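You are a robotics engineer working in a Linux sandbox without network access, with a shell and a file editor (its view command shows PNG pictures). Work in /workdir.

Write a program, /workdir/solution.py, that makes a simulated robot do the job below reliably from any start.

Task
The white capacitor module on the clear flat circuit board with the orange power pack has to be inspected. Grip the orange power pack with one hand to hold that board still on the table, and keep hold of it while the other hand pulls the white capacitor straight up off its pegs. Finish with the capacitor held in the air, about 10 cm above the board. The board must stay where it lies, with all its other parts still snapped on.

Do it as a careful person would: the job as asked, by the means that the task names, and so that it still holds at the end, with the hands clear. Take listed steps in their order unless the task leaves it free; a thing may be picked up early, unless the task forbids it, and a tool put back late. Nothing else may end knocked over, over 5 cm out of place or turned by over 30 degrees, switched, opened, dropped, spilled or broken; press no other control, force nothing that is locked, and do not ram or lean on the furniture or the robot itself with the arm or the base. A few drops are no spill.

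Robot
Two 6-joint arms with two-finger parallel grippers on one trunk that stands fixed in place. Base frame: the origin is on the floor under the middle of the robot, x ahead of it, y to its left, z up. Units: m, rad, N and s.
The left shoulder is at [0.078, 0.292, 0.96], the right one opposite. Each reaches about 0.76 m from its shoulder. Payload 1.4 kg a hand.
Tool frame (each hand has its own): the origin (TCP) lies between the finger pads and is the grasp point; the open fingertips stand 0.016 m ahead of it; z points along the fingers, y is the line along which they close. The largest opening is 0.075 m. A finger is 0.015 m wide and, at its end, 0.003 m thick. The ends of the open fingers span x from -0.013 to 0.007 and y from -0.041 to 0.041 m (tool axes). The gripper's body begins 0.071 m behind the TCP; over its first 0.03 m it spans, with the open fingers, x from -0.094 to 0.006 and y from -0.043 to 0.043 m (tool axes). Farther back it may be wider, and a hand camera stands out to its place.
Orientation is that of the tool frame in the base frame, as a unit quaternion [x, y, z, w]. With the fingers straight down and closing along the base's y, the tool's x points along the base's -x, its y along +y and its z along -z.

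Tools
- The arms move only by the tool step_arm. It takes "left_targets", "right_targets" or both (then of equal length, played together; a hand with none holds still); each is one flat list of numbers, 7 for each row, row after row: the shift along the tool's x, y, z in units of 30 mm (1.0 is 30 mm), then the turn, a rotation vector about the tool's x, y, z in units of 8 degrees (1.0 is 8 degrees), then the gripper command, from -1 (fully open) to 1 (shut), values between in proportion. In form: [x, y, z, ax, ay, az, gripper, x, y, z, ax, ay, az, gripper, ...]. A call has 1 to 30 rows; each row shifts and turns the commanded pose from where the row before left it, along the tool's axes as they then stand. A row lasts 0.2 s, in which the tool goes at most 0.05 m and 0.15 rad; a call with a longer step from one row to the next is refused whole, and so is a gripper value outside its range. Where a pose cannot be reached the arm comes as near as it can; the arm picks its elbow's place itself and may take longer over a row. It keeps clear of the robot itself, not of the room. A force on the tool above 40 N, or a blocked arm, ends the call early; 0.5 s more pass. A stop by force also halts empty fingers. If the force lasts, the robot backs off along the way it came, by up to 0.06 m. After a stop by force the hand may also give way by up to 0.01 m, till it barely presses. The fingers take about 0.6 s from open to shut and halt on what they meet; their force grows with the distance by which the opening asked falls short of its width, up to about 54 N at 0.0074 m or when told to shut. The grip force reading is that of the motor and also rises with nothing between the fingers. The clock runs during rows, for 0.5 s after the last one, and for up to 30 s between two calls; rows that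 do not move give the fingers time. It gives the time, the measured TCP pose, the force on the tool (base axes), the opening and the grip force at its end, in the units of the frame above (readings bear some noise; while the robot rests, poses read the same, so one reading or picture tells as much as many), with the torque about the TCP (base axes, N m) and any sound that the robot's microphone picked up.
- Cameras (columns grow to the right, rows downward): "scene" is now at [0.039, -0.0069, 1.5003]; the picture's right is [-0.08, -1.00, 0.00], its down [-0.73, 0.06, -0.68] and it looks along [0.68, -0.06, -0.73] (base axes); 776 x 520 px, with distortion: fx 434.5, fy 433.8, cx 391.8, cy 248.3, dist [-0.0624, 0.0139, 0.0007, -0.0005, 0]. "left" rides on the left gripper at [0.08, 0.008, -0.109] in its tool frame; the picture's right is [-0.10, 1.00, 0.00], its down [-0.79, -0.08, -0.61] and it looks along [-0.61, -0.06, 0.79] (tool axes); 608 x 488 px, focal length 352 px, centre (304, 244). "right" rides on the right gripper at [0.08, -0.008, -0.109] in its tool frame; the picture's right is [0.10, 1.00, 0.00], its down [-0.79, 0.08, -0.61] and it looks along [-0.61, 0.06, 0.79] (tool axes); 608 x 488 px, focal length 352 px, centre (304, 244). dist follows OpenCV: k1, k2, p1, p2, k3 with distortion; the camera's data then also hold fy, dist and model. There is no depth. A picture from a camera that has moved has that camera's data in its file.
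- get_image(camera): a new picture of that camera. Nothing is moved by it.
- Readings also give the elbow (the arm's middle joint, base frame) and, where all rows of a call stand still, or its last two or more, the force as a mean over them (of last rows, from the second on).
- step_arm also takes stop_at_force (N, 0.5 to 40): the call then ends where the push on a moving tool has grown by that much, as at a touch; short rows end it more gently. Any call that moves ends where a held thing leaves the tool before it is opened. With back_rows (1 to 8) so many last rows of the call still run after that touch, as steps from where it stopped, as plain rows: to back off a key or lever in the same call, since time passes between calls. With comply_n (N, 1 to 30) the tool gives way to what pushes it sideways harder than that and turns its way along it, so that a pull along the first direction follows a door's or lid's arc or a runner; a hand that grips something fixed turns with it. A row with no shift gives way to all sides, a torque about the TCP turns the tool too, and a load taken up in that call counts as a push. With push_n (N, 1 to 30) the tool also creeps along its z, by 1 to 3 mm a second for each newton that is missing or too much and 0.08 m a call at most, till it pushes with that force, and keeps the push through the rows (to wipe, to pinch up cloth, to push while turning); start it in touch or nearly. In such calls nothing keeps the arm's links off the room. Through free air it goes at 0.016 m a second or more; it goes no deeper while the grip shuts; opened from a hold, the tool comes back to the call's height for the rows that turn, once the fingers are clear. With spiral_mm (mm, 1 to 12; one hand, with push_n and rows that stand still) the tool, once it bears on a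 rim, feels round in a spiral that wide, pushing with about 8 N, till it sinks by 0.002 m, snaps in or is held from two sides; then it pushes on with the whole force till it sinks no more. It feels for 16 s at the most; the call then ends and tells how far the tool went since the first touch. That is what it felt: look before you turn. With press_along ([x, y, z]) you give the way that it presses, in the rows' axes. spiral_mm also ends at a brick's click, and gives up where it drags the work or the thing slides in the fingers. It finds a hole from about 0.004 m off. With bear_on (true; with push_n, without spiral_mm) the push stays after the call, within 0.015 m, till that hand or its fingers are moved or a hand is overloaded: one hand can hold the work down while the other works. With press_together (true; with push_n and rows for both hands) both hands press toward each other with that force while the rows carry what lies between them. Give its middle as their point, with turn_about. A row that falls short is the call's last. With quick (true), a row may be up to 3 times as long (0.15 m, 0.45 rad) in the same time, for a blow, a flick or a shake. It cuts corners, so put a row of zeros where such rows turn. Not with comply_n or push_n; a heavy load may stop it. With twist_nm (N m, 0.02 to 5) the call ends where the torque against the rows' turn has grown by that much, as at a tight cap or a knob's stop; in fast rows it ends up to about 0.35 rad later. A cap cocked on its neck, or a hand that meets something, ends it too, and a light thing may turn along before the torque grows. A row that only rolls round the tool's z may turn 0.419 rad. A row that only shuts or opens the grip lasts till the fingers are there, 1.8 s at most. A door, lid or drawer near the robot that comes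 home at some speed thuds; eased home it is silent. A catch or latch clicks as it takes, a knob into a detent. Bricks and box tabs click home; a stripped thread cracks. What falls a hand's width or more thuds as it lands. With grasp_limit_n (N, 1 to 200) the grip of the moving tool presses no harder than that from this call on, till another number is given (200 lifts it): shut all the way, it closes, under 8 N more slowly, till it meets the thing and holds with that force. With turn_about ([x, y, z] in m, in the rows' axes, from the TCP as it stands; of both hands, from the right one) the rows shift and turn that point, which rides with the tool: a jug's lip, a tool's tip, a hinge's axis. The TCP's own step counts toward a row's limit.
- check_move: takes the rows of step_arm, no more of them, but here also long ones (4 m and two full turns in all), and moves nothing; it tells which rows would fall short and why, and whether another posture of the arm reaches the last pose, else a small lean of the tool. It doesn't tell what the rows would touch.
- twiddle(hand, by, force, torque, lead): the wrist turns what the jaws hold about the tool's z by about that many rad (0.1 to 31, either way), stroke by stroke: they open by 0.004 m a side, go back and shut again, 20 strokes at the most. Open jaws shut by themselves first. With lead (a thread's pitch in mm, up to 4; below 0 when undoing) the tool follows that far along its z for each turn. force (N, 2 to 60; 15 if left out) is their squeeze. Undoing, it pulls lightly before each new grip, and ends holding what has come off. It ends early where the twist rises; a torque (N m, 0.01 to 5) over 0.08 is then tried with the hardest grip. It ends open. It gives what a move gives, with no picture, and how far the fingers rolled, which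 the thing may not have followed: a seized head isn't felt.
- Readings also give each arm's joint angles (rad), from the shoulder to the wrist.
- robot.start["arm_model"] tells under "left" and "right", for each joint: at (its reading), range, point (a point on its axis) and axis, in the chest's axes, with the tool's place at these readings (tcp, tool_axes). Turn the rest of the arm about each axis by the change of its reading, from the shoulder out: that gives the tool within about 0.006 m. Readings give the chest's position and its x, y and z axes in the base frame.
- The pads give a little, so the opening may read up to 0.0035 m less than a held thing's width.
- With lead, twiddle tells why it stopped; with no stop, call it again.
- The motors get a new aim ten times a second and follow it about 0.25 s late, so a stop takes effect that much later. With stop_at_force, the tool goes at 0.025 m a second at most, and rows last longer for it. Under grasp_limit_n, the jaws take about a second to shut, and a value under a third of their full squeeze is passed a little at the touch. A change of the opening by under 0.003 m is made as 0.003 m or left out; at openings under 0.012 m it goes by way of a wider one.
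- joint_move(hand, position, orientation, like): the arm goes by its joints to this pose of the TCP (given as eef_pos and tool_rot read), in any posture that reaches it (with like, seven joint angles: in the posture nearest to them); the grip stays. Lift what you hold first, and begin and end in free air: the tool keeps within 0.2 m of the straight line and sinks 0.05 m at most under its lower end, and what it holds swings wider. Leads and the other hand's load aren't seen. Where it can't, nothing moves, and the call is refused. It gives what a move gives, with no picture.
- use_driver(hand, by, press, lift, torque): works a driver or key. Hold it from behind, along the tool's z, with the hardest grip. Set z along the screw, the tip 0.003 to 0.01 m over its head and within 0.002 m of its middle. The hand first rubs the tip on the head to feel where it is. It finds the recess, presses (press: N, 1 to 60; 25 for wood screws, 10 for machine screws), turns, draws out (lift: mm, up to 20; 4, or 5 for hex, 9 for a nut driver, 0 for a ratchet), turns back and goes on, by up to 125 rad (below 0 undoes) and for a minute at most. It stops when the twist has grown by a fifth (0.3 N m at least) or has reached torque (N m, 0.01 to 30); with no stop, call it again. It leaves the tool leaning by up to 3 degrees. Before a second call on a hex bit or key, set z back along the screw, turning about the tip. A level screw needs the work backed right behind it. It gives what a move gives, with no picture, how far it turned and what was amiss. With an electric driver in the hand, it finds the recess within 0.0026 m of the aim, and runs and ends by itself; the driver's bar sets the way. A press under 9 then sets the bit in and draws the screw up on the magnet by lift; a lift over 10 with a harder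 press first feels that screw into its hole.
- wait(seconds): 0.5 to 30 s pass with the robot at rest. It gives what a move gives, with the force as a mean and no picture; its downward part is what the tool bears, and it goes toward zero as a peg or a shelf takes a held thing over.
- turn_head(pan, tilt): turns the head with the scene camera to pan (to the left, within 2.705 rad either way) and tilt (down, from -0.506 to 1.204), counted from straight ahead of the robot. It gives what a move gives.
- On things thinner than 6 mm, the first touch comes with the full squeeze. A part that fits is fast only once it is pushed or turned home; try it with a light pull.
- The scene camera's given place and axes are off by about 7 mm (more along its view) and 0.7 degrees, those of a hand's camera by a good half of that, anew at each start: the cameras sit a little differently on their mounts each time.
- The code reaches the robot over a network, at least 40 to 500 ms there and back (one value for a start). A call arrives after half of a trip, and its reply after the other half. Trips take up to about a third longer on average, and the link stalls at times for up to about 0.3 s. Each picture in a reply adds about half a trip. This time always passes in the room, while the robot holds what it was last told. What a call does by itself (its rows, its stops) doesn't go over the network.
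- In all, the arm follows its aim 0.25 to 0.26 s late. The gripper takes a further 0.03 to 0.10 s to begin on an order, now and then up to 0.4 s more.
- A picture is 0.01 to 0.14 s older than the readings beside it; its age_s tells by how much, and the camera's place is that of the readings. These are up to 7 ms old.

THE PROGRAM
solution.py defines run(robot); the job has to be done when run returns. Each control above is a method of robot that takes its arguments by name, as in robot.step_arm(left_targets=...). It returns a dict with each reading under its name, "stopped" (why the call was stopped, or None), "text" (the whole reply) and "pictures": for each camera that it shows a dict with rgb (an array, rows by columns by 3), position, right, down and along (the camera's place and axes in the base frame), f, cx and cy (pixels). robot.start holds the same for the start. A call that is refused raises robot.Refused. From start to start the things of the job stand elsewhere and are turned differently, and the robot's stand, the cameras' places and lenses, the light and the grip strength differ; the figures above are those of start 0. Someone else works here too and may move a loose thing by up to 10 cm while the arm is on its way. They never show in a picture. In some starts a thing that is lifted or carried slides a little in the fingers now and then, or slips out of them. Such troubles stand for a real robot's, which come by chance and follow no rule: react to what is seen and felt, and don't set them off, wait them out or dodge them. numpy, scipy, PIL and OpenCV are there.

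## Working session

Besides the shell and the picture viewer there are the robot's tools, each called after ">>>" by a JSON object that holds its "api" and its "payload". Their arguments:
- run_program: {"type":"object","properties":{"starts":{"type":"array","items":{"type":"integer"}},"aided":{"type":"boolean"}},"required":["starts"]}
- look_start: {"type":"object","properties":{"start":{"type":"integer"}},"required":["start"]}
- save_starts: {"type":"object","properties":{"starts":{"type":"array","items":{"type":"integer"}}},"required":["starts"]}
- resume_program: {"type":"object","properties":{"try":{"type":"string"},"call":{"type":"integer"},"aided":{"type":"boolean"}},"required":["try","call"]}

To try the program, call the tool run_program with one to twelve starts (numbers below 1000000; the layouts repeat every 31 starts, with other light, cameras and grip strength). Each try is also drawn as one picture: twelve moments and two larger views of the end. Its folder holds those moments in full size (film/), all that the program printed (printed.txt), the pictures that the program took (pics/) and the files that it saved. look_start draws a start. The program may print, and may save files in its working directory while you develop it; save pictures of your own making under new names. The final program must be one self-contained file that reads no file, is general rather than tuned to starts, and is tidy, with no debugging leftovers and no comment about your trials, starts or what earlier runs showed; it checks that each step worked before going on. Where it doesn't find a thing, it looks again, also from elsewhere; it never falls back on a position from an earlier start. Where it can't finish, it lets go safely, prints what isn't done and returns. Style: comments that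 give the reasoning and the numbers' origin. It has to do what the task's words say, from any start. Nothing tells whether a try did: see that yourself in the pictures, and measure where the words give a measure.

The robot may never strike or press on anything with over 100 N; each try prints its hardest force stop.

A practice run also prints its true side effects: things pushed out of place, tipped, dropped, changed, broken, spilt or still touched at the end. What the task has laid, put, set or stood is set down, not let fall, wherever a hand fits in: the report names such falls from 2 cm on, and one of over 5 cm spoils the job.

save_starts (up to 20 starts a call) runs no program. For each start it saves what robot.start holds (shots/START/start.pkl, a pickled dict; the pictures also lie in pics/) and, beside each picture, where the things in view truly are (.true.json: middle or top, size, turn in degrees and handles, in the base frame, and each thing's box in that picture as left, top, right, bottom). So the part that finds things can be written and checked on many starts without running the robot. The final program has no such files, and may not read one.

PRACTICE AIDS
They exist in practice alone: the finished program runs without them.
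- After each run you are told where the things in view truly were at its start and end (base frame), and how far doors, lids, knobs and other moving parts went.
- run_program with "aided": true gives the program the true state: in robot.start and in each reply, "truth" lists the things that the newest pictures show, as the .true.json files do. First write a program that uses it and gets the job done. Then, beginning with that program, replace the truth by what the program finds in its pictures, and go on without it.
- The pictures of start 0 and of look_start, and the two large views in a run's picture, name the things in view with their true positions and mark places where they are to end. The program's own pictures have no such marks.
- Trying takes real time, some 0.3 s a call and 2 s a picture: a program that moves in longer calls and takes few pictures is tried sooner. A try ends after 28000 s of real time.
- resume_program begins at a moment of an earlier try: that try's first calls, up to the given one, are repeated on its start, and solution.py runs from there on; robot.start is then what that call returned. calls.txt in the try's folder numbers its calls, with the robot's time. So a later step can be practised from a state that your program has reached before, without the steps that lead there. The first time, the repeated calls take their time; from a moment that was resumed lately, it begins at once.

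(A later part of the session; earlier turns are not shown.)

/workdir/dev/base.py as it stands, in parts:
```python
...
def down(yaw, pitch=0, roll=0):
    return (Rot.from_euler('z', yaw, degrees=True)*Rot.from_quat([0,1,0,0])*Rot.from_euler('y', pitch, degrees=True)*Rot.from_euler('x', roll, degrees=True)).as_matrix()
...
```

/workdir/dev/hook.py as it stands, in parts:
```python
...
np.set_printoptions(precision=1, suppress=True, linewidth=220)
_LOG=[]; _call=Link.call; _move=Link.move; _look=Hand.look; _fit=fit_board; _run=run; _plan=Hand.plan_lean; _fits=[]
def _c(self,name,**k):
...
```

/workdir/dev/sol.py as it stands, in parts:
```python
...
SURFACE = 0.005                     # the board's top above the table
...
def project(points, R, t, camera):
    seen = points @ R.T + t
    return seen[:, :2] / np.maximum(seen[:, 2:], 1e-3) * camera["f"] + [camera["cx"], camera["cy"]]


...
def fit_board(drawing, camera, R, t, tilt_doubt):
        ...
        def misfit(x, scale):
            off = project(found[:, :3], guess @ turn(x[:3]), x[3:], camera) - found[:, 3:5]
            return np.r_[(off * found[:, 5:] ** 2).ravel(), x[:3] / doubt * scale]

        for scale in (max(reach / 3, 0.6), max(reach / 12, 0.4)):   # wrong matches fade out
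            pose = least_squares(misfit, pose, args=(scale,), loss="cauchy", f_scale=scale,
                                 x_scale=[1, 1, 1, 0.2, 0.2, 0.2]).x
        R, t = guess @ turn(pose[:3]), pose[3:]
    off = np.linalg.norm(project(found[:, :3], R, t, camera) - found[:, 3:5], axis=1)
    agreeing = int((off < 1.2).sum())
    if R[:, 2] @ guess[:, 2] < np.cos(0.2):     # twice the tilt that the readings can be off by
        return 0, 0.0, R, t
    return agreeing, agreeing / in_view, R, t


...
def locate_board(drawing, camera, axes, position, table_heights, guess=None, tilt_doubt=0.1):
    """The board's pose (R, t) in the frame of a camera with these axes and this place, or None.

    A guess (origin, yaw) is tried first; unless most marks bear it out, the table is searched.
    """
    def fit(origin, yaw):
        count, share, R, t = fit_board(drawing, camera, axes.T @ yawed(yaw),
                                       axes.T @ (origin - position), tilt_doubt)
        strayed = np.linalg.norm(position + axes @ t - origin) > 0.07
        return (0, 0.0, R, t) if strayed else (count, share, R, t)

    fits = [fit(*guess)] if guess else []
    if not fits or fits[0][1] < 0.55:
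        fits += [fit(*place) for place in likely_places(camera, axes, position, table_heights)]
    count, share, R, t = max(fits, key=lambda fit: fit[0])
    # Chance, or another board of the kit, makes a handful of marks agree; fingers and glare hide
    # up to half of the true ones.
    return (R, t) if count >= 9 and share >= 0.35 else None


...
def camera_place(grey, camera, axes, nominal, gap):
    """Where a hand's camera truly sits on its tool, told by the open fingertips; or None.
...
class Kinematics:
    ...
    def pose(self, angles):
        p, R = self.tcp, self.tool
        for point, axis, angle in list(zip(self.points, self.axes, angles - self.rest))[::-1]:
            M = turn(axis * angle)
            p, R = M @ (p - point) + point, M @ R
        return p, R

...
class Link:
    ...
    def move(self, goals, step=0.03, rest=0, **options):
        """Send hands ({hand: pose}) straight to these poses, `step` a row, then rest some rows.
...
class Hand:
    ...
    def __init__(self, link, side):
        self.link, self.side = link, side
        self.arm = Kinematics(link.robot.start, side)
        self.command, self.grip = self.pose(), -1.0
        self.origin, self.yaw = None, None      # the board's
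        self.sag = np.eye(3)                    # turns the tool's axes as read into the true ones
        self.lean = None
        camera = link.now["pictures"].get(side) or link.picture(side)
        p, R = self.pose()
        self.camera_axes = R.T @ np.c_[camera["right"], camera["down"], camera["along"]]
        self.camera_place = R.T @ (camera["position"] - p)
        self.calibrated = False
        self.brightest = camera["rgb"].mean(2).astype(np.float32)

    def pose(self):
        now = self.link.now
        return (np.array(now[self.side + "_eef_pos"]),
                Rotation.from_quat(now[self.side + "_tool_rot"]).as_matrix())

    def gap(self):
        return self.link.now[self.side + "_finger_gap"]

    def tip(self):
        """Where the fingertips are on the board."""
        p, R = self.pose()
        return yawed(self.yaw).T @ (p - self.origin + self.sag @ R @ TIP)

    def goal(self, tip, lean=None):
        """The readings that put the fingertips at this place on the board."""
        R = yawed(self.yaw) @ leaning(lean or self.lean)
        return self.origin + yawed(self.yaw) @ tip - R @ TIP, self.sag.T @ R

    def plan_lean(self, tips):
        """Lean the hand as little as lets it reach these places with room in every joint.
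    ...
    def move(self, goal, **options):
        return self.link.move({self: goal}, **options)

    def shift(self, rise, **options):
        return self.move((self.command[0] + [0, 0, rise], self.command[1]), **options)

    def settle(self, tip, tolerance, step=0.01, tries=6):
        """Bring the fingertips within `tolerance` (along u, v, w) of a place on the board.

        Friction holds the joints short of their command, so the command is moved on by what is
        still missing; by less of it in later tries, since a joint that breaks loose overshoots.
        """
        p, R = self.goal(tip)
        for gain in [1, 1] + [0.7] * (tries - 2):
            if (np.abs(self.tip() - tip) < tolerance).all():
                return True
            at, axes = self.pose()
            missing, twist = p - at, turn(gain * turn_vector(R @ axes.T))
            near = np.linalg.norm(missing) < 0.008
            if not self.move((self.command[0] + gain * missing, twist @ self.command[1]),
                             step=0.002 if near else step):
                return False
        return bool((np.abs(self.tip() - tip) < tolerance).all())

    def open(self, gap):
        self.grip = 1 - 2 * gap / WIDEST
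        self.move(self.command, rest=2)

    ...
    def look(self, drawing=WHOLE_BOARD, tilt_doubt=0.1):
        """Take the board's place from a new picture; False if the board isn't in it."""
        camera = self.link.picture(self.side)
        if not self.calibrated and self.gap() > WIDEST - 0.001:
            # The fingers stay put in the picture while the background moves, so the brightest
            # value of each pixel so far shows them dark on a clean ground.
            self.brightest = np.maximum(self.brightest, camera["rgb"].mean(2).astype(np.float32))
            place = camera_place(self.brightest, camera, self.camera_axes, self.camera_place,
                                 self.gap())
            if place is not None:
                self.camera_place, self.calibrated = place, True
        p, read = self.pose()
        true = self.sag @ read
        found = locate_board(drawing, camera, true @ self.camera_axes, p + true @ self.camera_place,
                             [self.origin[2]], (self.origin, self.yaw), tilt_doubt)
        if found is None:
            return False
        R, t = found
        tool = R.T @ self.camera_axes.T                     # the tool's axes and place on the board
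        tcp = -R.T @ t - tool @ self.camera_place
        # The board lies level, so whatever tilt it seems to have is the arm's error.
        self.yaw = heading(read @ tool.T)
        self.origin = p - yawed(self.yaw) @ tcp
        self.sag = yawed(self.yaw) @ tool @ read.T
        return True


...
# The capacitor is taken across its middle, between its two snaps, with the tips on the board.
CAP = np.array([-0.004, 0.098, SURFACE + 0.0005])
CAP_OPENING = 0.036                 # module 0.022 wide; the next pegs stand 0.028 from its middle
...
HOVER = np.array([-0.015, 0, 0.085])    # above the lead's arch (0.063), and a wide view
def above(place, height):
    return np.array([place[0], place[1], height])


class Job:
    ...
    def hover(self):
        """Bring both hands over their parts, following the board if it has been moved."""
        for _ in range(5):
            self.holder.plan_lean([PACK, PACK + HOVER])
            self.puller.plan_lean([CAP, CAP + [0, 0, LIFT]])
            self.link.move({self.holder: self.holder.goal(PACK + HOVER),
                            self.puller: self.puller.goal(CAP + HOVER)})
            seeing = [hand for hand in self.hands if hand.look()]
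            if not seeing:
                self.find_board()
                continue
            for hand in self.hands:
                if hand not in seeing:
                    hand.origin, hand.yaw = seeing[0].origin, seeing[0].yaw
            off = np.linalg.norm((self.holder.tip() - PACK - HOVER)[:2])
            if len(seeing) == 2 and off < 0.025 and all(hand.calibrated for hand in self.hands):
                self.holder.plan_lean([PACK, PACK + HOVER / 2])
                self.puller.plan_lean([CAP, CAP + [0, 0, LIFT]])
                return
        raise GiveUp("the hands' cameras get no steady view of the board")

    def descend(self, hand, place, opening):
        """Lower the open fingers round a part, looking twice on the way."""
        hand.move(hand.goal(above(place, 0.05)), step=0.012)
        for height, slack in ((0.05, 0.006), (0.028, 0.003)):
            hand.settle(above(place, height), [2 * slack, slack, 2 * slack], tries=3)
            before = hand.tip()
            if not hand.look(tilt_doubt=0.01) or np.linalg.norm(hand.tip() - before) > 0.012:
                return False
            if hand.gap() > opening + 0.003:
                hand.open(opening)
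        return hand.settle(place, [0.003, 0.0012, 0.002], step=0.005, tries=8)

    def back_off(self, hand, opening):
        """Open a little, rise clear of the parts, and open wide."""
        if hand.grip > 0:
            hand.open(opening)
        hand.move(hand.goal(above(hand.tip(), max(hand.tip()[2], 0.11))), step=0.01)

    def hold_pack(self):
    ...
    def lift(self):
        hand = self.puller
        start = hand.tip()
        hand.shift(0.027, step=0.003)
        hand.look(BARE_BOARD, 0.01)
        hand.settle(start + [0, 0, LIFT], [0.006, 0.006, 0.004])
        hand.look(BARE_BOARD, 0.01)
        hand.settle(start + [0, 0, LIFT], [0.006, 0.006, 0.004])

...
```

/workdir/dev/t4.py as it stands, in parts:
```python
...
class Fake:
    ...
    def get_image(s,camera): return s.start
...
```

>>> {"api": "resume_program", "payload": {"try": "008_start1", "call": 21}}

```text
start 1: the program ran to its end; ended at 48 s after 10 calls; force stops 0; side effects: power pack is still touched; picture: runs/009_start1/film.png
truly, at the start (base frame, m): power pack middle [0.508, -0.016, 0.816], turned 20.0 degrees; capacitor module middle [0.506, 0.192, 0.81], turned 20.0 degrees; tapped resistor middle [0.509, 0.104, 0.81], turned 20.0 degrees; jack plug middle [0.491, 0.0, 0.835], turned 20.0 degrees; short link middle [0.523, 0.064, 0.817], turned 20.0 degrees; upper medium link middle [0.552, 0.149, 0.817], turned 20.0 degrees; lead middle [0.488, -0.035, 0.843]; short link middle [0.548, 0.118, 0.81], turned 20.0 degrees; short link middle [0.556, 0.18, 0.81], turned 20.0 degrees; circuit board middle [0.54, 0.1, 0.804], turned 20.0 degrees; lower medium link middle [0.528, 0.051, 0.81], turned 20.0 degrees; short link middle [0.524, 0.02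, 0.81], turned 20.0 degrees; tapped resistor middle [0.588, 0.132, 0.81], turned 20.0 degrees; short link middle [0.602, 0.093, 0.817], turned 20.0 degrees; main switch middle [0.554, -0.029, 0.824], slid to 0.0 (shut 0.0, open 0.006); tapped resistor middle [0.59, 0.044, 0.81], turned 20.0 degrees
truly, at the end (base frame, m): power pack middle [0.509, -0.016, 0.816], turned 20.0 degrees; capacitor module middle [0.507, 0.193, 0.81], turned 20.0 degrees; jack plug middle [0.491, 0.0, 0.835], turned 20.0 degrees; lead middle [0.488, -0.035, 0.843]; short link middle [0.525, 0.02, 0.81], turned 20.0 degrees; short link middle [0.556, 0.181, 0.81], turned 20.0 degrees; upper medium link middle [0.552, 0.149, 0.817], turned 20.0 degrees; slide switch module middle [0.557, -0.028, 0.817], turned 20.0 degrees; lower medium link middle [0.528, 0.051, 0.81], turned 20.0 degrees; short link middle [0.524, 0.064, 0.817], turned 20.0 degrees; short link middle [0.549, 0.118, 0.81], turned 20.0 degrees; tapped resistor middle [0.509, 0.104, 0.81], turned 20.0 degrees; circuit board middle [0.54, 0.1, 0.804], turned 20.0 degrees; tapped resistor middle [0.588, 0.133, 0.81], turned 20.0 degrees; short link middle [0.595, 0.031, 0.817], turned 20.0 degrees; tapped resistor middle [0.591, 0.044, 0.81], turned 20.0 degrees
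truly, parts that move: main switch slides from 0 (shut) to 6 (open) mm: 0 at the start, 0 to 0 on the way, 0 at the end
{} [0.5065, 0.1896, 0.8237] [-2.3, 0.1, 2.2] 0.027 0.2 [] 33.1
{'grasp_limit_n': 1} [0.5067, 0.1895, 0.8238] [-1.9, 0.0, 2.0] 0.0218 5.6 ['heard: pop'] 35.1
{'grasp_limit_n': 1} [0.5067, 0.1895, 0.8238] [-2.1, 1.2, 2.1] 0.0218 5.3 [] 36.6
{'grasp_limit_n': 2} [0.5067, 0.1895, 0.8238] [-2.7, 0.4, 2.3] 0.0218 5.3 [] 38.2
{'grasp_limit_n': 3} [0.5067, 0.1895, 0.8238] [-2.1, 0.1, 1.8] 0.0218 4.8 [] 39.8
{'grasp_limit_n': 4} [0.5068, 0.1895, 0.8238] [-2.4, 1.0, 2.2] 0.0218 4.8 [] 41.5
{'grasp_limit_n': 6} [0.5068, 0.1895, 0.8238] [-0.9, 0.7, 2.0] 0.0218 5.4 [] 43.2
{'grasp_limit_n': 10} [0.5067, 0.1892, 0.8238] [-2.6, 1.3, 1.6] 0.0218 9.9 [] 44.8
{'grasp_limit_n': 20} [0.5067, 0.1891, 0.8237] [-2.1, 1.8, 1.5] 0.0215 21.0 [] 46.4
{'grasp_limit_n': 200} [0.5068, 0.1895, 0.8237] [-2.6, 1.5, 1.2] 0.0211 55.1 [] 47.9
```

>>> {"api": "resume_program", "payload": {"try": "008_start35", "call": 20}}

```text
start 35: the program ran to its end; ended at 45 s after 10 calls; force stops 0; side effects: work board is still touched; power pack is still touched; picture: runs/010_start35/film.png
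truly, at the start (base frame, m): power pack middle [0.508, -0.116, 0.816], turned 20.0 degrees; capacitor module middle [0.506, 0.092, 0.81], turned 20.0 degrees; tapped resistor middle [0.509, 0.004, 0.81], turned 20.0 degrees; short link middle [0.556, 0.08, 0.81], turned 20.0 degrees; upper medium link middle [0.552, 0.049, 0.817], turned 20.0 degrees; short link middle [0.548, 0.018, 0.81], turned 20.0 degrees; short link middle [0.523, -0.036, 0.817], turned 20.0 degrees; circuit board middle [0.54, 0.0, 0.804], turned 20.0 degrees; jack plug middle [0.491, -0.1, 0.835], turned 20.0 degrees; lower medium link middle [0.528, -0.049, 0.81], turned 20.0 degrees; tapped resistor middle [0.588, 0.032, 0.81], turned 20.0 degrees; short link middle [0.524, -0.08, 0.81], turned 20.0 degrees; lead middle [0.488, -0.135, 0.843]; short link middle [0.602, -0.007, 0.817], turned 20.0 degrees; tapped resistor middle [0.59, -0.056, 0.81], turned 20.0 degrees; short link middle [0.595, -0.069, 0.817], turned 20.0 degrees
truly, at the end (base frame, m): power pack middle [0.509, -0.116, 0.816], turned 20.0 degrees; capacitor module middle [0.506, 0.093, 0.81], turned 20.0 degrees; jack plug middle [0.491, -0.1, 0.835], turned 20.0 degrees; lead middle [0.488, -0.135, 0.843]; short link middle [0.525, -0.08, 0.81], turned 20.0 degrees; short link middle [0.556, 0.08, 0.81], turned 20.0 degrees; upper medium link middle [0.552, 0.049, 0.817], turned 20.0 degrees; slide switch module middle [0.557, -0.128, 0.817], turned 20.0 degrees; lower medium link middle [0.528, -0.049, 0.81], turned 20.0 degrees; short link middle [0.524, -0.036, 0.817], turned 20.0 degrees; short link middle [0.549, 0.018, 0.81], turned 20.0 degrees; tapped resistor middle [0.509, 0.004, 0.81], turned 20.0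 degrees; circuit board middle [0.54, 0.0, 0.804], turned 20.0 degrees; tapped resistor middle [0.588, 0.033, 0.81], turned 20.0 degrees; short link middle [0.595, -0.069, 0.817], turned 20.0 degrees; tapped resistor middle [0.591, -0.056, 0.81], turned 20.0 degrees
truly, parts that move: main switch slides from 0 (shut) to 6 (open) mm: 0 at the start, 0 to 0 on the way, -0 at the end
{} [0.5063, 0.0807, 0.8274] [-4.8, 2.9, 0.9] 0.0271 0.3 [] 30.0
{'grasp_limit_n': 1} [0.5065, 0.0787, 0.8274] [4.2, -2.6, 1.3] 0.0221 4.7 ['heard: pop'] 32.7
{'grasp_limit_n': 1} [0.5064, 0.0797, 0.8274] [2.5, -1.4, 2.0] 0.0221 5.3 [] 34.3
{'grasp_limit_n': 2} [0.5064, 0.0797, 0.8274] [1.6, -0.5, 2.1] 0.0221 4.5 [] 35.9
{'grasp_limit_n': 3} [0.5064, 0.0797, 0.8274] [2.3, -1.4, 2.0] 0.0221 4.4 [] 37.5
{'grasp_limit_n': 4} [0.5064, 0.0797, 0.8274] [2.2, -0.3, 2.2] 0.0221 5.3 [] 39.0
{'grasp_limit_n': 6} [0.5065, 0.0797, 0.8274] [1.6, -1.1, 2.2] 0.0221 5.3 [] 40.6
{'grasp_limit_n': 10} [0.5067, 0.0802, 0.8274] [1.1, -0.6, 2.3] 0.0218 8.8 [] 42.2
{'grasp_limit_n': 20} [0.5069, 0.081, 0.8273] [1.1, -1.4, 2.0] 0.0215 18.7 [] 43.8
{'grasp_limit_n': 200} [0.5068, 0.0808, 0.8273] [1.8, -0.5, 2.2] 0.0211 48.6 [] 45.4
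```

```bash
cd /workdir; cat > solution.py <<'E'
import numpy as np
def run(robot):
    def do(g,n,**k):
        r=robot.step_arm(left_targets=[0,0,0,0,0,0,g]*n,**k)
        extra=[l for l in r['text'].split('\n') if 'heard' in l]
        print(k,r['left_eef_pos'],r['left_force'],r['left_finger_gap'],r['left_gripper_force'],extra,r['clock'],r['left_joint angles'])
    G=lambda g:1-2*g/0.075
    do(G(0.028),3); robot.get_image(camera='left')
    for g in (0.0245,0.0238,0.0231,0.0224,0.0217,0.021):
        do(G(g),3); 
        if g in(0.0231,0.021): robot.get_image(camera='left')
        do(G(g+0.0035),1)
    do(1,5,grasp_limit_n=6);do(1,5,grasp_limit_n=200); robot.get_image(camera='left')
E
```

```text
(no output)
```

>>> {"api": "resume_program", "payload": {"try": "008_start1", "call": 21}}

```text
start 1: the program ran to its end; ended at 52 s after 19 calls; force stops 0; side effects: power pack is still touched; picture: runs/011_start1/film.png
truly, at the start (base frame, m): power pack middle [0.508, -0.016, 0.816], turned 20.0 degrees; capacitor module middle [0.506, 0.192, 0.81], turned 20.0 degrees; tapped resistor middle [0.509, 0.104, 0.81], turned 20.0 degrees; jack plug middle [0.491, 0.0, 0.835], turned 20.0 degrees; short link middle [0.523, 0.064, 0.817], turned 20.0 degrees; upper medium link middle [0.552, 0.149, 0.817], turned 20.0 degrees; lead middle [0.488, -0.035, 0.843]; short link middle [0.548, 0.118, 0.81], turned 20.0 degrees; short link middle [0.556, 0.18, 0.81], turned 20.0 degrees; circuit board middle [0.54, 0.1, 0.804], turned 20.0 degrees; lower medium link middle [0.528, 0.051, 0.81], turned 20.0 degrees; short link middle [0.524, 0.02, 0.81], turned 20.0 degrees; tapped resistor middle [0.588, 0.132, 0.81], turned 20.0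 degrees; short link middle [0.602, 0.093, 0.817], turned 20.0 degrees; main switch middle [0.554, -0.029, 0.824], slid to 0.0 (shut 0.0, open 0.006); tapped resistor middle [0.59, 0.044, 0.81], turned 20.0 degrees
truly, at the end (base frame, m): power pack middle [0.509, -0.016, 0.816], turned 20.0 degrees; capacitor module middle [0.506, 0.193, 0.81], turned 20.0 degrees; jack plug middle [0.491, 0.001, 0.835], turned 20.0 degrees; lead middle [0.488, -0.035, 0.843]; short link middle [0.525, 0.02, 0.81], turned 20.0 degrees; short link middle [0.556, 0.181, 0.81], turned 20.0 degrees; upper medium link middle [0.552, 0.15, 0.817], turned 20.0 degrees; slide switch module middle [0.557, -0.027, 0.817], turned 20.0 degrees; lower medium link middle [0.528, 0.051, 0.81], turned 20.0 degrees; short link middle [0.523, 0.065, 0.817], turned 20.0 degrees; short link middle [0.548, 0.118, 0.81], turned 20.0 degrees; tapped resistor middle [0.509, 0.104, 0.81], turned 20.0 degrees; circuit board middle [0.54, 0.101, 0.804], turned 20.0 degrees; tapped resistor middle [0.588, 0.133, 0.81], turned 20.0 degrees; short link middle [0.595, 0.031, 0.817], turned 20.0 degrees; tapped resistor middle [0.59, 0.044, 0.81], turned 20.0 degrees
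truly, parts that move: main switch slides from 0 (shut) to 6 (open) mm: 0 at the start, 0 to 0 on the way, 0 at the end
{} [0.5065, 0.1896, 0.8237] [-2.3, 0.1, 2.2] 0.0281 0.2 [] 33.1 [0.25, 0.747, 0.0, 1.412, 0.738, 1.737, 0.599]
{} [0.5067, 0.1902, 0.8239] [0.7, 0.0, 1.8] 0.0252 0.1 [] 34.4 [0.248, 0.747, 0.0, 1.412, 0.738, 1.735, 0.599]
{} [0.5072, 0.1899, 0.8238] [-3.4, 0.4, 2.4] 0.0281 0.2 [] 35.2 [0.248, 0.747, 0.0, 1.412, 0.735, 1.733, 0.597]
{} [0.5069, 0.1894, 0.8238] [-2.2, 0.7, 1.3] 0.0241 0.7 [] 36.4 [0.25, 0.747, 0.0, 1.412, 0.737, 1.737, 0.599]
{} [0.5071, 0.1896, 0.8238] [-3.9, 0.7, 1.0] 0.027 0.1 [] 37.7 [0.248, 0.747, 0.0, 1.412, 0.735, 1.733, 0.599]
{} [0.507, 0.1894, 0.8239] [-3.1, 0.4, 2.0] 0.0229 0.1 [] 38.9 [0.248, 0.747, 0.0, 1.412, 0.737, 1.735, 0.599]
{} [0.507, 0.1888, 0.8238] [-1.8, 0.3, 1.4] 0.027 0.1 [] 39.8 [0.25, 0.747, 0.0, 1.412, 0.735, 1.733, 0.599]
{} [0.507, 0.1893, 0.8238] [-1.4, 0.1, 2.3] 0.0222 1.6 [] 41.2 [0.248, 0.747, 0.0, 1.412, 0.735, 1.733, 0.599]
{} [0.507, 0.1889, 0.8238] [-2.8, -0.8, 1.5] 0.0263 0.0 [] 42.5 [0.25, 0.749, 0.0, 1.412, 0.735, 1.733, 0.599]
{} [0.507, 0.1892, 0.8239] [-1.9, 0.1, 2.1] 0.0222 4.3 [] 43.9 [0.248, 0.749, 0.0, 1.41, 0.735, 1.733, 0.597]
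{} [0.507, 0.1888, 0.8238] [-2.4, 0.6, 1.4] 0.0252 0.0 [] 45.2 [0.25, 0.749, 0.0, 1.41, 0.735, 1.733, 0.599]
{} [0.507, 0.1886, 0.8245] [-0.3, 1.1, 0.3] 0.0211 56.0 [] 47.4 [0.25, 0.747, 0.0, 1.41, 0.737, 1.733, 0.597]
{} [0.507, 0.1886, 0.8243] [-0.3, 0.0, 1.2] 0.0241 0.0 [] 48.9 [0.25, 0.747, 0.0, 1.41, 0.737, 1.733, 0.597]
{'grasp_limit_n': 6} [0.507, 0.1885, 0.8244] [-0.1, -0.2, -0.2] 0.0218 9.1 [] 50.6 [0.25, 0.747, 0.0, 1.41, 0.737, 1.733, 0.597]
{'grasp_limit_n': 200} [0.507, 0.1885, 0.8244] [-0.2, 0.3, -0.1] 0.0211 56.2 [] 52.2 [0.25, 0.747, 0.0, 1.41, 0.737, 1.733, 0.597]
```

>>> {"api": "resume_program", "payload": {"try": "008_start35", "call": 20}}

```text
start 35: the program ran to its end; ended at 49 s after 19 calls; force stops 0; side effects: work board is still touched; power pack is still touched; picture: runs/012_start35/film.png
truly, at the start (base frame, m): power pack middle [0.508, -0.116, 0.816], turned 20.0 degrees; capacitor module middle [0.506, 0.092, 0.81], turned 20.0 degrees; tapped resistor middle [0.509, 0.004, 0.81], turned 20.0 degrees; short link middle [0.556, 0.08, 0.81], turned 20.0 degrees; upper medium link middle [0.552, 0.049, 0.817], turned 20.0 degrees; short link middle [0.548, 0.018, 0.81], turned 20.0 degrees; short link middle [0.523, -0.036, 0.817], turned 20.0 degrees; circuit board middle [0.54, 0.0, 0.804], turned 20.0 degrees; jack plug middle [0.491, -0.1, 0.835], turned 20.0 degrees; lower medium link middle [0.528, -0.049, 0.81], turned 20.0 degrees; tapped resistor middle [0.588, 0.032, 0.81], turned 20.0 degrees; short link middle [0.524, -0.08, 0.81], turned 20.0 degrees; lead middle [0.488, -0.135, 0.843]; short link middle [0.602, -0.007, 0.817], turned 20.0 degrees; tapped resistor middle [0.59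, -0.056, 0.81], turned 20.0 degrees; short link middle [0.595, -0.069, 0.817], turned 20.0 degrees
truly, at the end (base frame, m): power pack middle [0.509, -0.116, 0.816], turned 20.0 degrees; capacitor module middle [0.506, 0.093, 0.81], turned 20.0 degrees; jack plug middle [0.491, -0.1, 0.835], turned 20.0 degrees; lead middle [0.488, -0.135, 0.843]; short link middle [0.525, -0.08, 0.81], turned 20.0 degrees; short link middle [0.556, 0.081, 0.81], turned 20.0 degrees; upper medium link middle [0.552, 0.049, 0.817], turned 20.0 degrees; slide switch module middle [0.557, -0.128, 0.817], turned 20.0 degrees; lower medium link middle [0.528, -0.049, 0.81], turned 20.0 degrees; short link middle [0.524, -0.036, 0.817], turned 20.0 degrees; short link middle [0.549, 0.018, 0.81], turned 20.0 degrees; tapped resistor middle [0.509, 0.004, 0.81], turned 20.0 degrees; circuit board middle [0.54, 0.0, 0.804], turned 20.0 degrees; tapped resistor middle [0.588, 0.033, 0.81], turned 20.0 degrees; short link middle [0.595, -0.069, 0.817], turned 20.0 degrees; tapped resistor middle [0.591, -0.056, 0.81], turned 20.0 degrees
{} [0.5063, 0.0807, 0.8274] [-4.8, 2.9, 0.9] 0.0281 0.3 [] 30.0 [0.464, 0.822, 0.0, 1.272, 0.752, 1.787, 0.815]
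{} [0.5063, 0.0809, 0.8274] [-3.1, 1.0, 1.4] 0.0251 0.0 [] 31.9 [0.464, 0.824, 0.0, 1.271, 0.754, 1.787, 0.815]
{} [0.5069, 0.0803, 0.8275] [-0.4, 1.8, 1.3] 0.0281 0.1 [] 33.1 [0.466, 0.824, 0.0, 1.271, 0.75, 1.787, 0.815]
{} [0.5069, 0.0806, 0.8275] [0.6, -0.7, 3.2] 0.0241 0.1 [] 34.5 [0.464, 0.824, 0.0, 1.271, 0.75, 1.787, 0.815]
{} [0.5078, 0.0799, 0.8275] [0.6, -0.7, 1.1] 0.0271 0.1 [] 35.3 [0.464, 0.824, 0.0, 1.271, 0.747, 1.785, 0.815]
{} [0.5069, 0.0805, 0.8272] [-3.1, 1.2, 1.0] 0.0231 0.1 [] 36.5 [0.466, 0.824, 0.0, 1.271, 0.75, 1.791, 0.815]
{} [0.5079, 0.0802, 0.8274] [-3.2, 1.5, 0.6] 0.0271 0.0 [] 37.4 [0.466, 0.824, 0.0, 1.271, 0.747, 1.789, 0.815]
{} [0.5075, 0.0804, 0.8274] [-3.5, 1.4, 1.1] 0.0224 1.6 [] 38.6 [0.466, 0.824, 0.0, 1.271, 0.749, 1.791, 0.815]
{} [0.5075, 0.0801, 0.8273] [-4.5, 3.7, 0.2] 0.0264 0.1 [] 39.9 [0.466, 0.826, 0.0, 1.269, 0.75, 1.789, 0.815]
{} [0.5074, 0.0805, 0.8274] [-5.0, 2.8, 0.4] 0.0221 3.7 [] 41.2 [0.466, 0.826, 0.0, 1.267, 0.754, 1.789, 0.815]
{} [0.5078, 0.0802, 0.8274] [1.5, -1.2, 1.5] 0.0251 0.1 [] 42.5 [0.466, 0.826, 0.0, 1.267, 0.752, 1.791, 0.815]
{} [0.507, 0.0807, 0.8273] [-3.5, 0.7, 0.5] 0.0221 4.6 ['heard: pop'] 43.9 [0.466, 0.826, 0.0, 1.267, 0.756, 1.791, 0.815]
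{} [0.508, 0.0802, 0.8274] [0.0, -1.1, 1.8] 0.0251 0.0 [] 45.3 [0.466, 0.826, 0.0, 1.267, 0.75, 1.789, 0.815]
{'grasp_limit_n': 6} [0.5073, 0.0808, 0.8274] [0.3, -0.8, 1.0] 0.0221 4.8 [] 47.3 [0.466, 0.826, 0.0, 1.267, 0.754, 1.791, 0.815]
{'grasp_limit_n': 200} [0.5072, 0.0808, 0.8274] [0.7, -0.7, 1.2] 0.0215 48.8 [] 48.9 [0.466, 0.826, 0.0, 1.267, 0.756, 1.794, 0.819]
```

```bash
cd /workdir; ls runs/011_start1/pics runs/012_start35/pics | grep png | tr '\n' ' '; python3 - <<'E'
import cv2,glob,numpy as np
rows=[]
for r in ('011_start1','012_start35'):
    fs=sorted(glob.glob(f'runs/{r}/pics/*left.png'))[-4:]
    rows.append(np.hstack([cv2.resize(cv2.imread(f)[110:290,210:360],None,fx=3,fy=3,interpolation=cv2.INTER_CUBIC) for f in fs]))
cv2.imwrite('m.png',np.vstack(rows))
E
```

```text
029_left.png 036_left.png 045_left.png 049_left.png 028_left.png 035_left.png 044_left.png 049_left.png 
```

View /workdir/m.png

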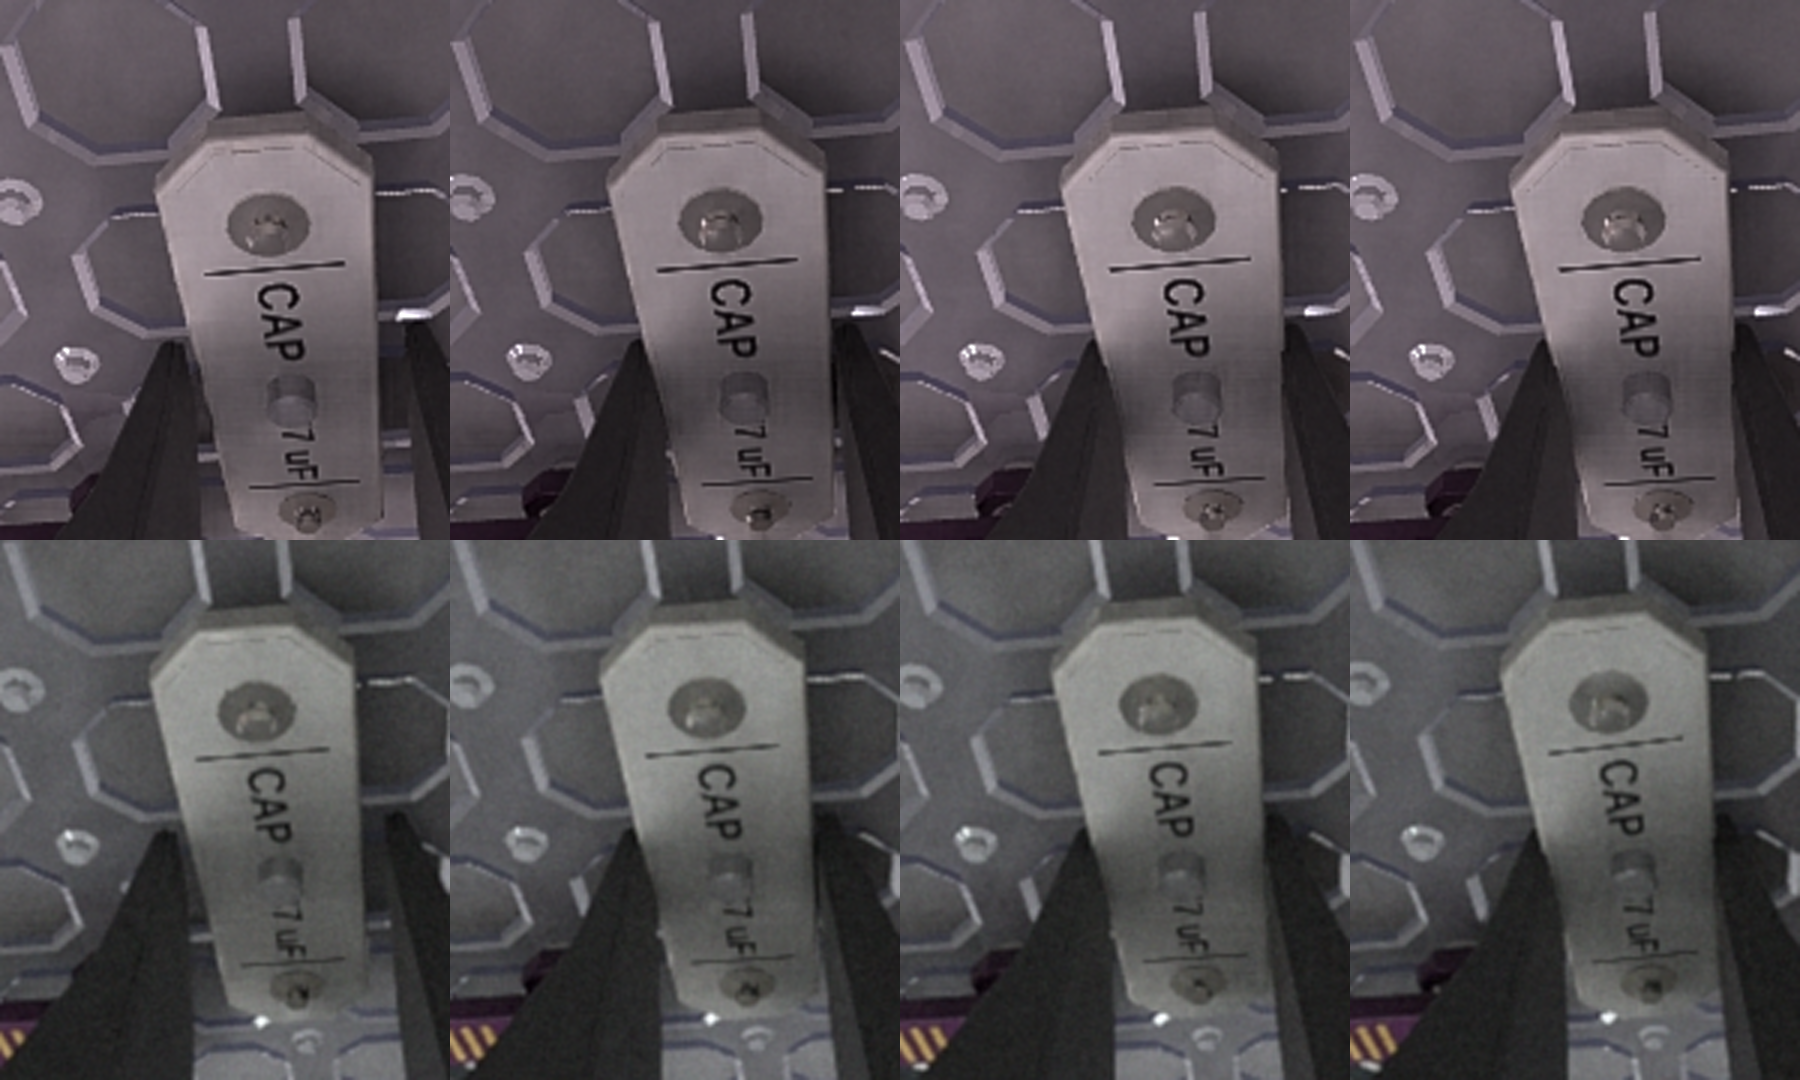

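```bash
cd /workdir; cat > solution.py <<'E'
import numpy as np
def run(robot):
    def do(row,n,**k):
        r=robot.step_arm(left_targets=row*n,**k)
        extra=[l for l in r['text'].split('\n') if 'heard' in l]
        T={t['name']:t['centre'] for t in r['truth']}
        print(r['left_eef_pos'],r['left_force'],r['left_finger_gap'],r['left_gripper_force'],extra,T.get('capacitor module'))
    G=lambda g:1-2*g/0.075
    do([0,0,0,0,0,0,G(0.026)],3)
    for i in range(8): do([0,1/30,0,0,0,0,G(0.026)],2)
E
```

```text
(no output)
```

>>> {"api": "resume_program", "payload": {"try": "008_start35", "call": 20, "aided": true}}

```text
start 35: the program ran to its end; ended at 38 s after 9 calls; force stops 0; side effects: work board is still touched; power pack is still touched; picture: runs/013_start35/film.png
truly, at the start (base frame, m): power pack middle [0.508, -0.116, 0.816], turned 20.0 degrees; capacitor module middle [0.506, 0.092, 0.81], turned 20.0 degrees; tapped resistor middle [0.509, 0.004, 0.81], turned 20.0 degrees; short link middle [0.556, 0.08, 0.81], turned 20.0 degrees; upper medium link middle [0.552, 0.049, 0.817], turned 20.0 degrees; short link middle [0.548, 0.018, 0.81], turned 20.0 degrees; short link middle [0.523, -0.036, 0.817], turned 20.0 degrees; circuit board middle [0.54, 0.0, 0.804], turned 20.0 degrees; jack plug middle [0.491, -0.1, 0.835], turned 20.0 degrees; lower medium link middle [0.528, -0.049, 0.81], turned 20.0 degrees; tapped resistor middle [0.588, 0.032, 0.81], turned 20.0 degrees; short link middle [0.524, -0.08, 0.81], turned 20.0 degrees; lead middle [0.488, -0.135, 0.843]; short link middle [0.602, -0.007, 0.817], turned 20.0 degrees; tapped resistor middle [0.59, -0.056, 0.81], turned 20.0 degrees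; short link middle [0.595, -0.069, 0.817], turned 20.0 degrees
truly, at the end (base frame, m): power pack middle [0.509, -0.116, 0.816], turned 20.0 degrees; capacitor module middle [0.507, 0.092, 0.81], turned 20.0 degrees; jack plug middle [0.491, -0.1, 0.835], turned 20.0 degrees; lead middle [0.488, -0.135, 0.843]; short link middle [0.525, -0.08, 0.81], turned 20.0 degrees; short link middle [0.556, 0.08, 0.81], turned 20.0 degrees; upper medium link middle [0.552, 0.049, 0.817], turned 20.0 degrees; slide switch module middle [0.557, -0.128, 0.817], turned 20.0 degrees; lower medium link middle [0.528, -0.049, 0.81], turned 20.0 degrees; short link middle [0.524, -0.036, 0.817], turned 20.0 degrees; short link middle [0.549, 0.018, 0.81], turned 20.0 degrees; tapped resistor middle [0.509, 0.004, 0.81], turned 20.0 degrees; circuit board middle [0.54, 0.0, 0.804], turned 20.0 degrees; tapped resistor middle [0.588, 0.033, 0.81], turned 20.0 degrees; short link middle [0.595, -0.069, 0.817], turned 20.0 degrees; tapped resistor middle [0.591, -0.056, 0.81], turned 20.0 degrees
[0.5063, 0.0807, 0.8274] [-4.8, 2.9, 0.9] 0.0261 0.3 [] [0.506, 0.092, 0.81]
[0.5067, 0.081, 0.8277] [2.0, -1.7, 0.9] 0.0261 0.0 [] [0.507, 0.092, 0.81]
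[0.507, 0.0815, 0.8274] [5.2, -2.9, 2.3] 0.0261 0.2 [] [0.507, 0.092, 0.81]
[0.5069, 0.0817, 0.8275] [4.4, -3.2, 2.2] 0.0257 0.0 [] [0.507, 0.092, 0.81]
[0.5068, 0.082, 0.8277] [3.8, -3.4, 3.1] 0.0257 0.1 [] [0.507, 0.092, 0.81]
[0.5066, 0.0821, 0.8282] [4.2, -5.2, 1.8] 0.0257 0.1 [] [0.507, 0.092, 0.81]
[0.5065, 0.0823, 0.8283] [3.2, -3.5, 2.8] 0.0257 0.0 [] [0.507, 0.092, 0.81]
[0.5065, 0.0826, 0.8285] [3.8, -3.8, 1.8] 0.0257 0.0 [] [0.507, 0.092, 0.81]
[0.5065, 0.0832, 0.8287] [4.5, -5.0, 2.5] 0.0257 0.0 [] [0.507, 0.092, 0.81]
```

```bash
cd /workdir; python3 - <<'E'
s=open('dev/sol.py').read()
def rep(a,b):
    global s
    assert s.count(a)==1,(s.count(a),a)
    s=s.replace(a,b)
rep("""        self.camera_place = R.T @ (camera["position"] - p)
""","""        self.camera_place = self.given_place = R.T @ (camera["position"] - p)
""")
rep("""            place = camera_place(self.brightest, camera, self.camera_axes, self.camera_place,
                                 self.gap())
""","""            place = camera_place(self.brightest, camera, self.camera_axes, self.given_place,
                                 self.gap())
""")
rep("""        p, read = self.pose()
        true = self.sag @ read
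""","""        # The arm creeps on after a move, so its readings are taken from the picture's own data.
        read = np.c_[camera["right"], camera["down"], camera["along"]] @ self.camera_axes.T
        p = camera["position"] - read @ self.given_place
        self.link.now = {**self.link.now, self.side + "_eef_pos": p,
                         self.side + "_tool_rot": Rotation.from_matrix(read).as_quat()}
        read = self.pose()[1]
        true = self.sag @ read
""")
rep("""    off = np.linalg.norm(project(found[:, :3], R, t, camera) - found[:, 3:5], axis=1)
    agreeing = int((off < 1.2).sum())
""","""    off = np.linalg.norm(project(found[:, :3], R, t, camera) - found[:, 3:5], axis=1)
    depths = (found[:, :3] @ R.T + t)[:, 2]
    agreeing = int((off < np.maximum(1.2, 0.0006 * camera["f"] / depths)).sum())    # 0.6 mm: the drawing
""")
rep("count >= 9 and share >= 0.35","count >= 9 and share >= 0.25")
rep("""                            self.puller: self.puller.goal(CAP + HOVER)})""","""                            self.puller: self.puller.goal(CAP + HOVER)}, rest=2)""")
rep("""        hand.move(hand.goal(above(place, 0.05)), step=0.012)
        for height, slack in ((0.05, 0.006), (0.028, 0.003)):
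            hand.settle(above(place, height), [2 * slack, slack, 2 * slack], tries=3)
""","""        hand.move(hand.goal(above(place, 0.055)), step=0.01, rest=2)
        for height, slack in ((0.055, 0.006), (0.03, 0.003)):
            hand.settle(above(place, height), [2 * slack, slack, 2 * slack], step=0.005, tries=3)
""")
rep("""                             step=0.002 if near else step):""","""                             step=0.002 if near else step, rest=1):""")
rep("""        hand.move(hand.goal(above(hand.tip(), max(hand.tip()[2], 0.11))), step=0.01)
""","""        if hand.tip()[2] < 0.04:
            hand.rise(0.03, step=0.005)
        clear = above(hand.tip(), 0.1) + [HOVER[0], 0, 0]
        hand.plan_lean([clear])
        hand.move(hand.goal(clear), step=0.01)
""")
rep("""    def settle(self""","""    def rise(self, height, step):
        \"\"\"Go straight up after having come down.

        Each joint trails its command by its own friction, and the slackest would set off first and
        pull the hand sideways. So the command first goes as far above the hand as it was below.
        \"\"\"
        (p, R), (commanded, axes) = self.pose(), self.command
        return (self.move((2 * p - commanded, R @ axes.T @ R), step=0.004)
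                and self.shift(height, step=step))

    def settle(self""")
rep("hand.shift(0.027, step=0.003)","hand.rise(0.02, step=0.003)")
rep("CAP = np.array([-0.004, 0.098, SURFACE + 0.0005])","CAP = np.array([-0.004, 0.098, SURFACE + 0.002])")
rep("return hand.settle(place, [0.003, 0.0012, 0.002], step=0.005, tries=8)","return hand.settle(place, [0.003, 0.001, 0.0015], step=0.004, tries=8)")
open('dev/sol.py','w').write(s)
h=open('dev/hook.py').read()
h=h.replace("_LOG=[];","_out=open('trace.txt','w'); _print=print\ndef print(*a):\n    _print(*a,file=_out,flush=True)\n    if a and isinstance(a[0],str) and a[0].startswith(('Not','Done')): _print(*a)\n_LOG=[];")
open('dev/hook.py','w').write(h)
E
cat dev/sol.py dev/hook.py > solution.py
```

```text
(no output)
```

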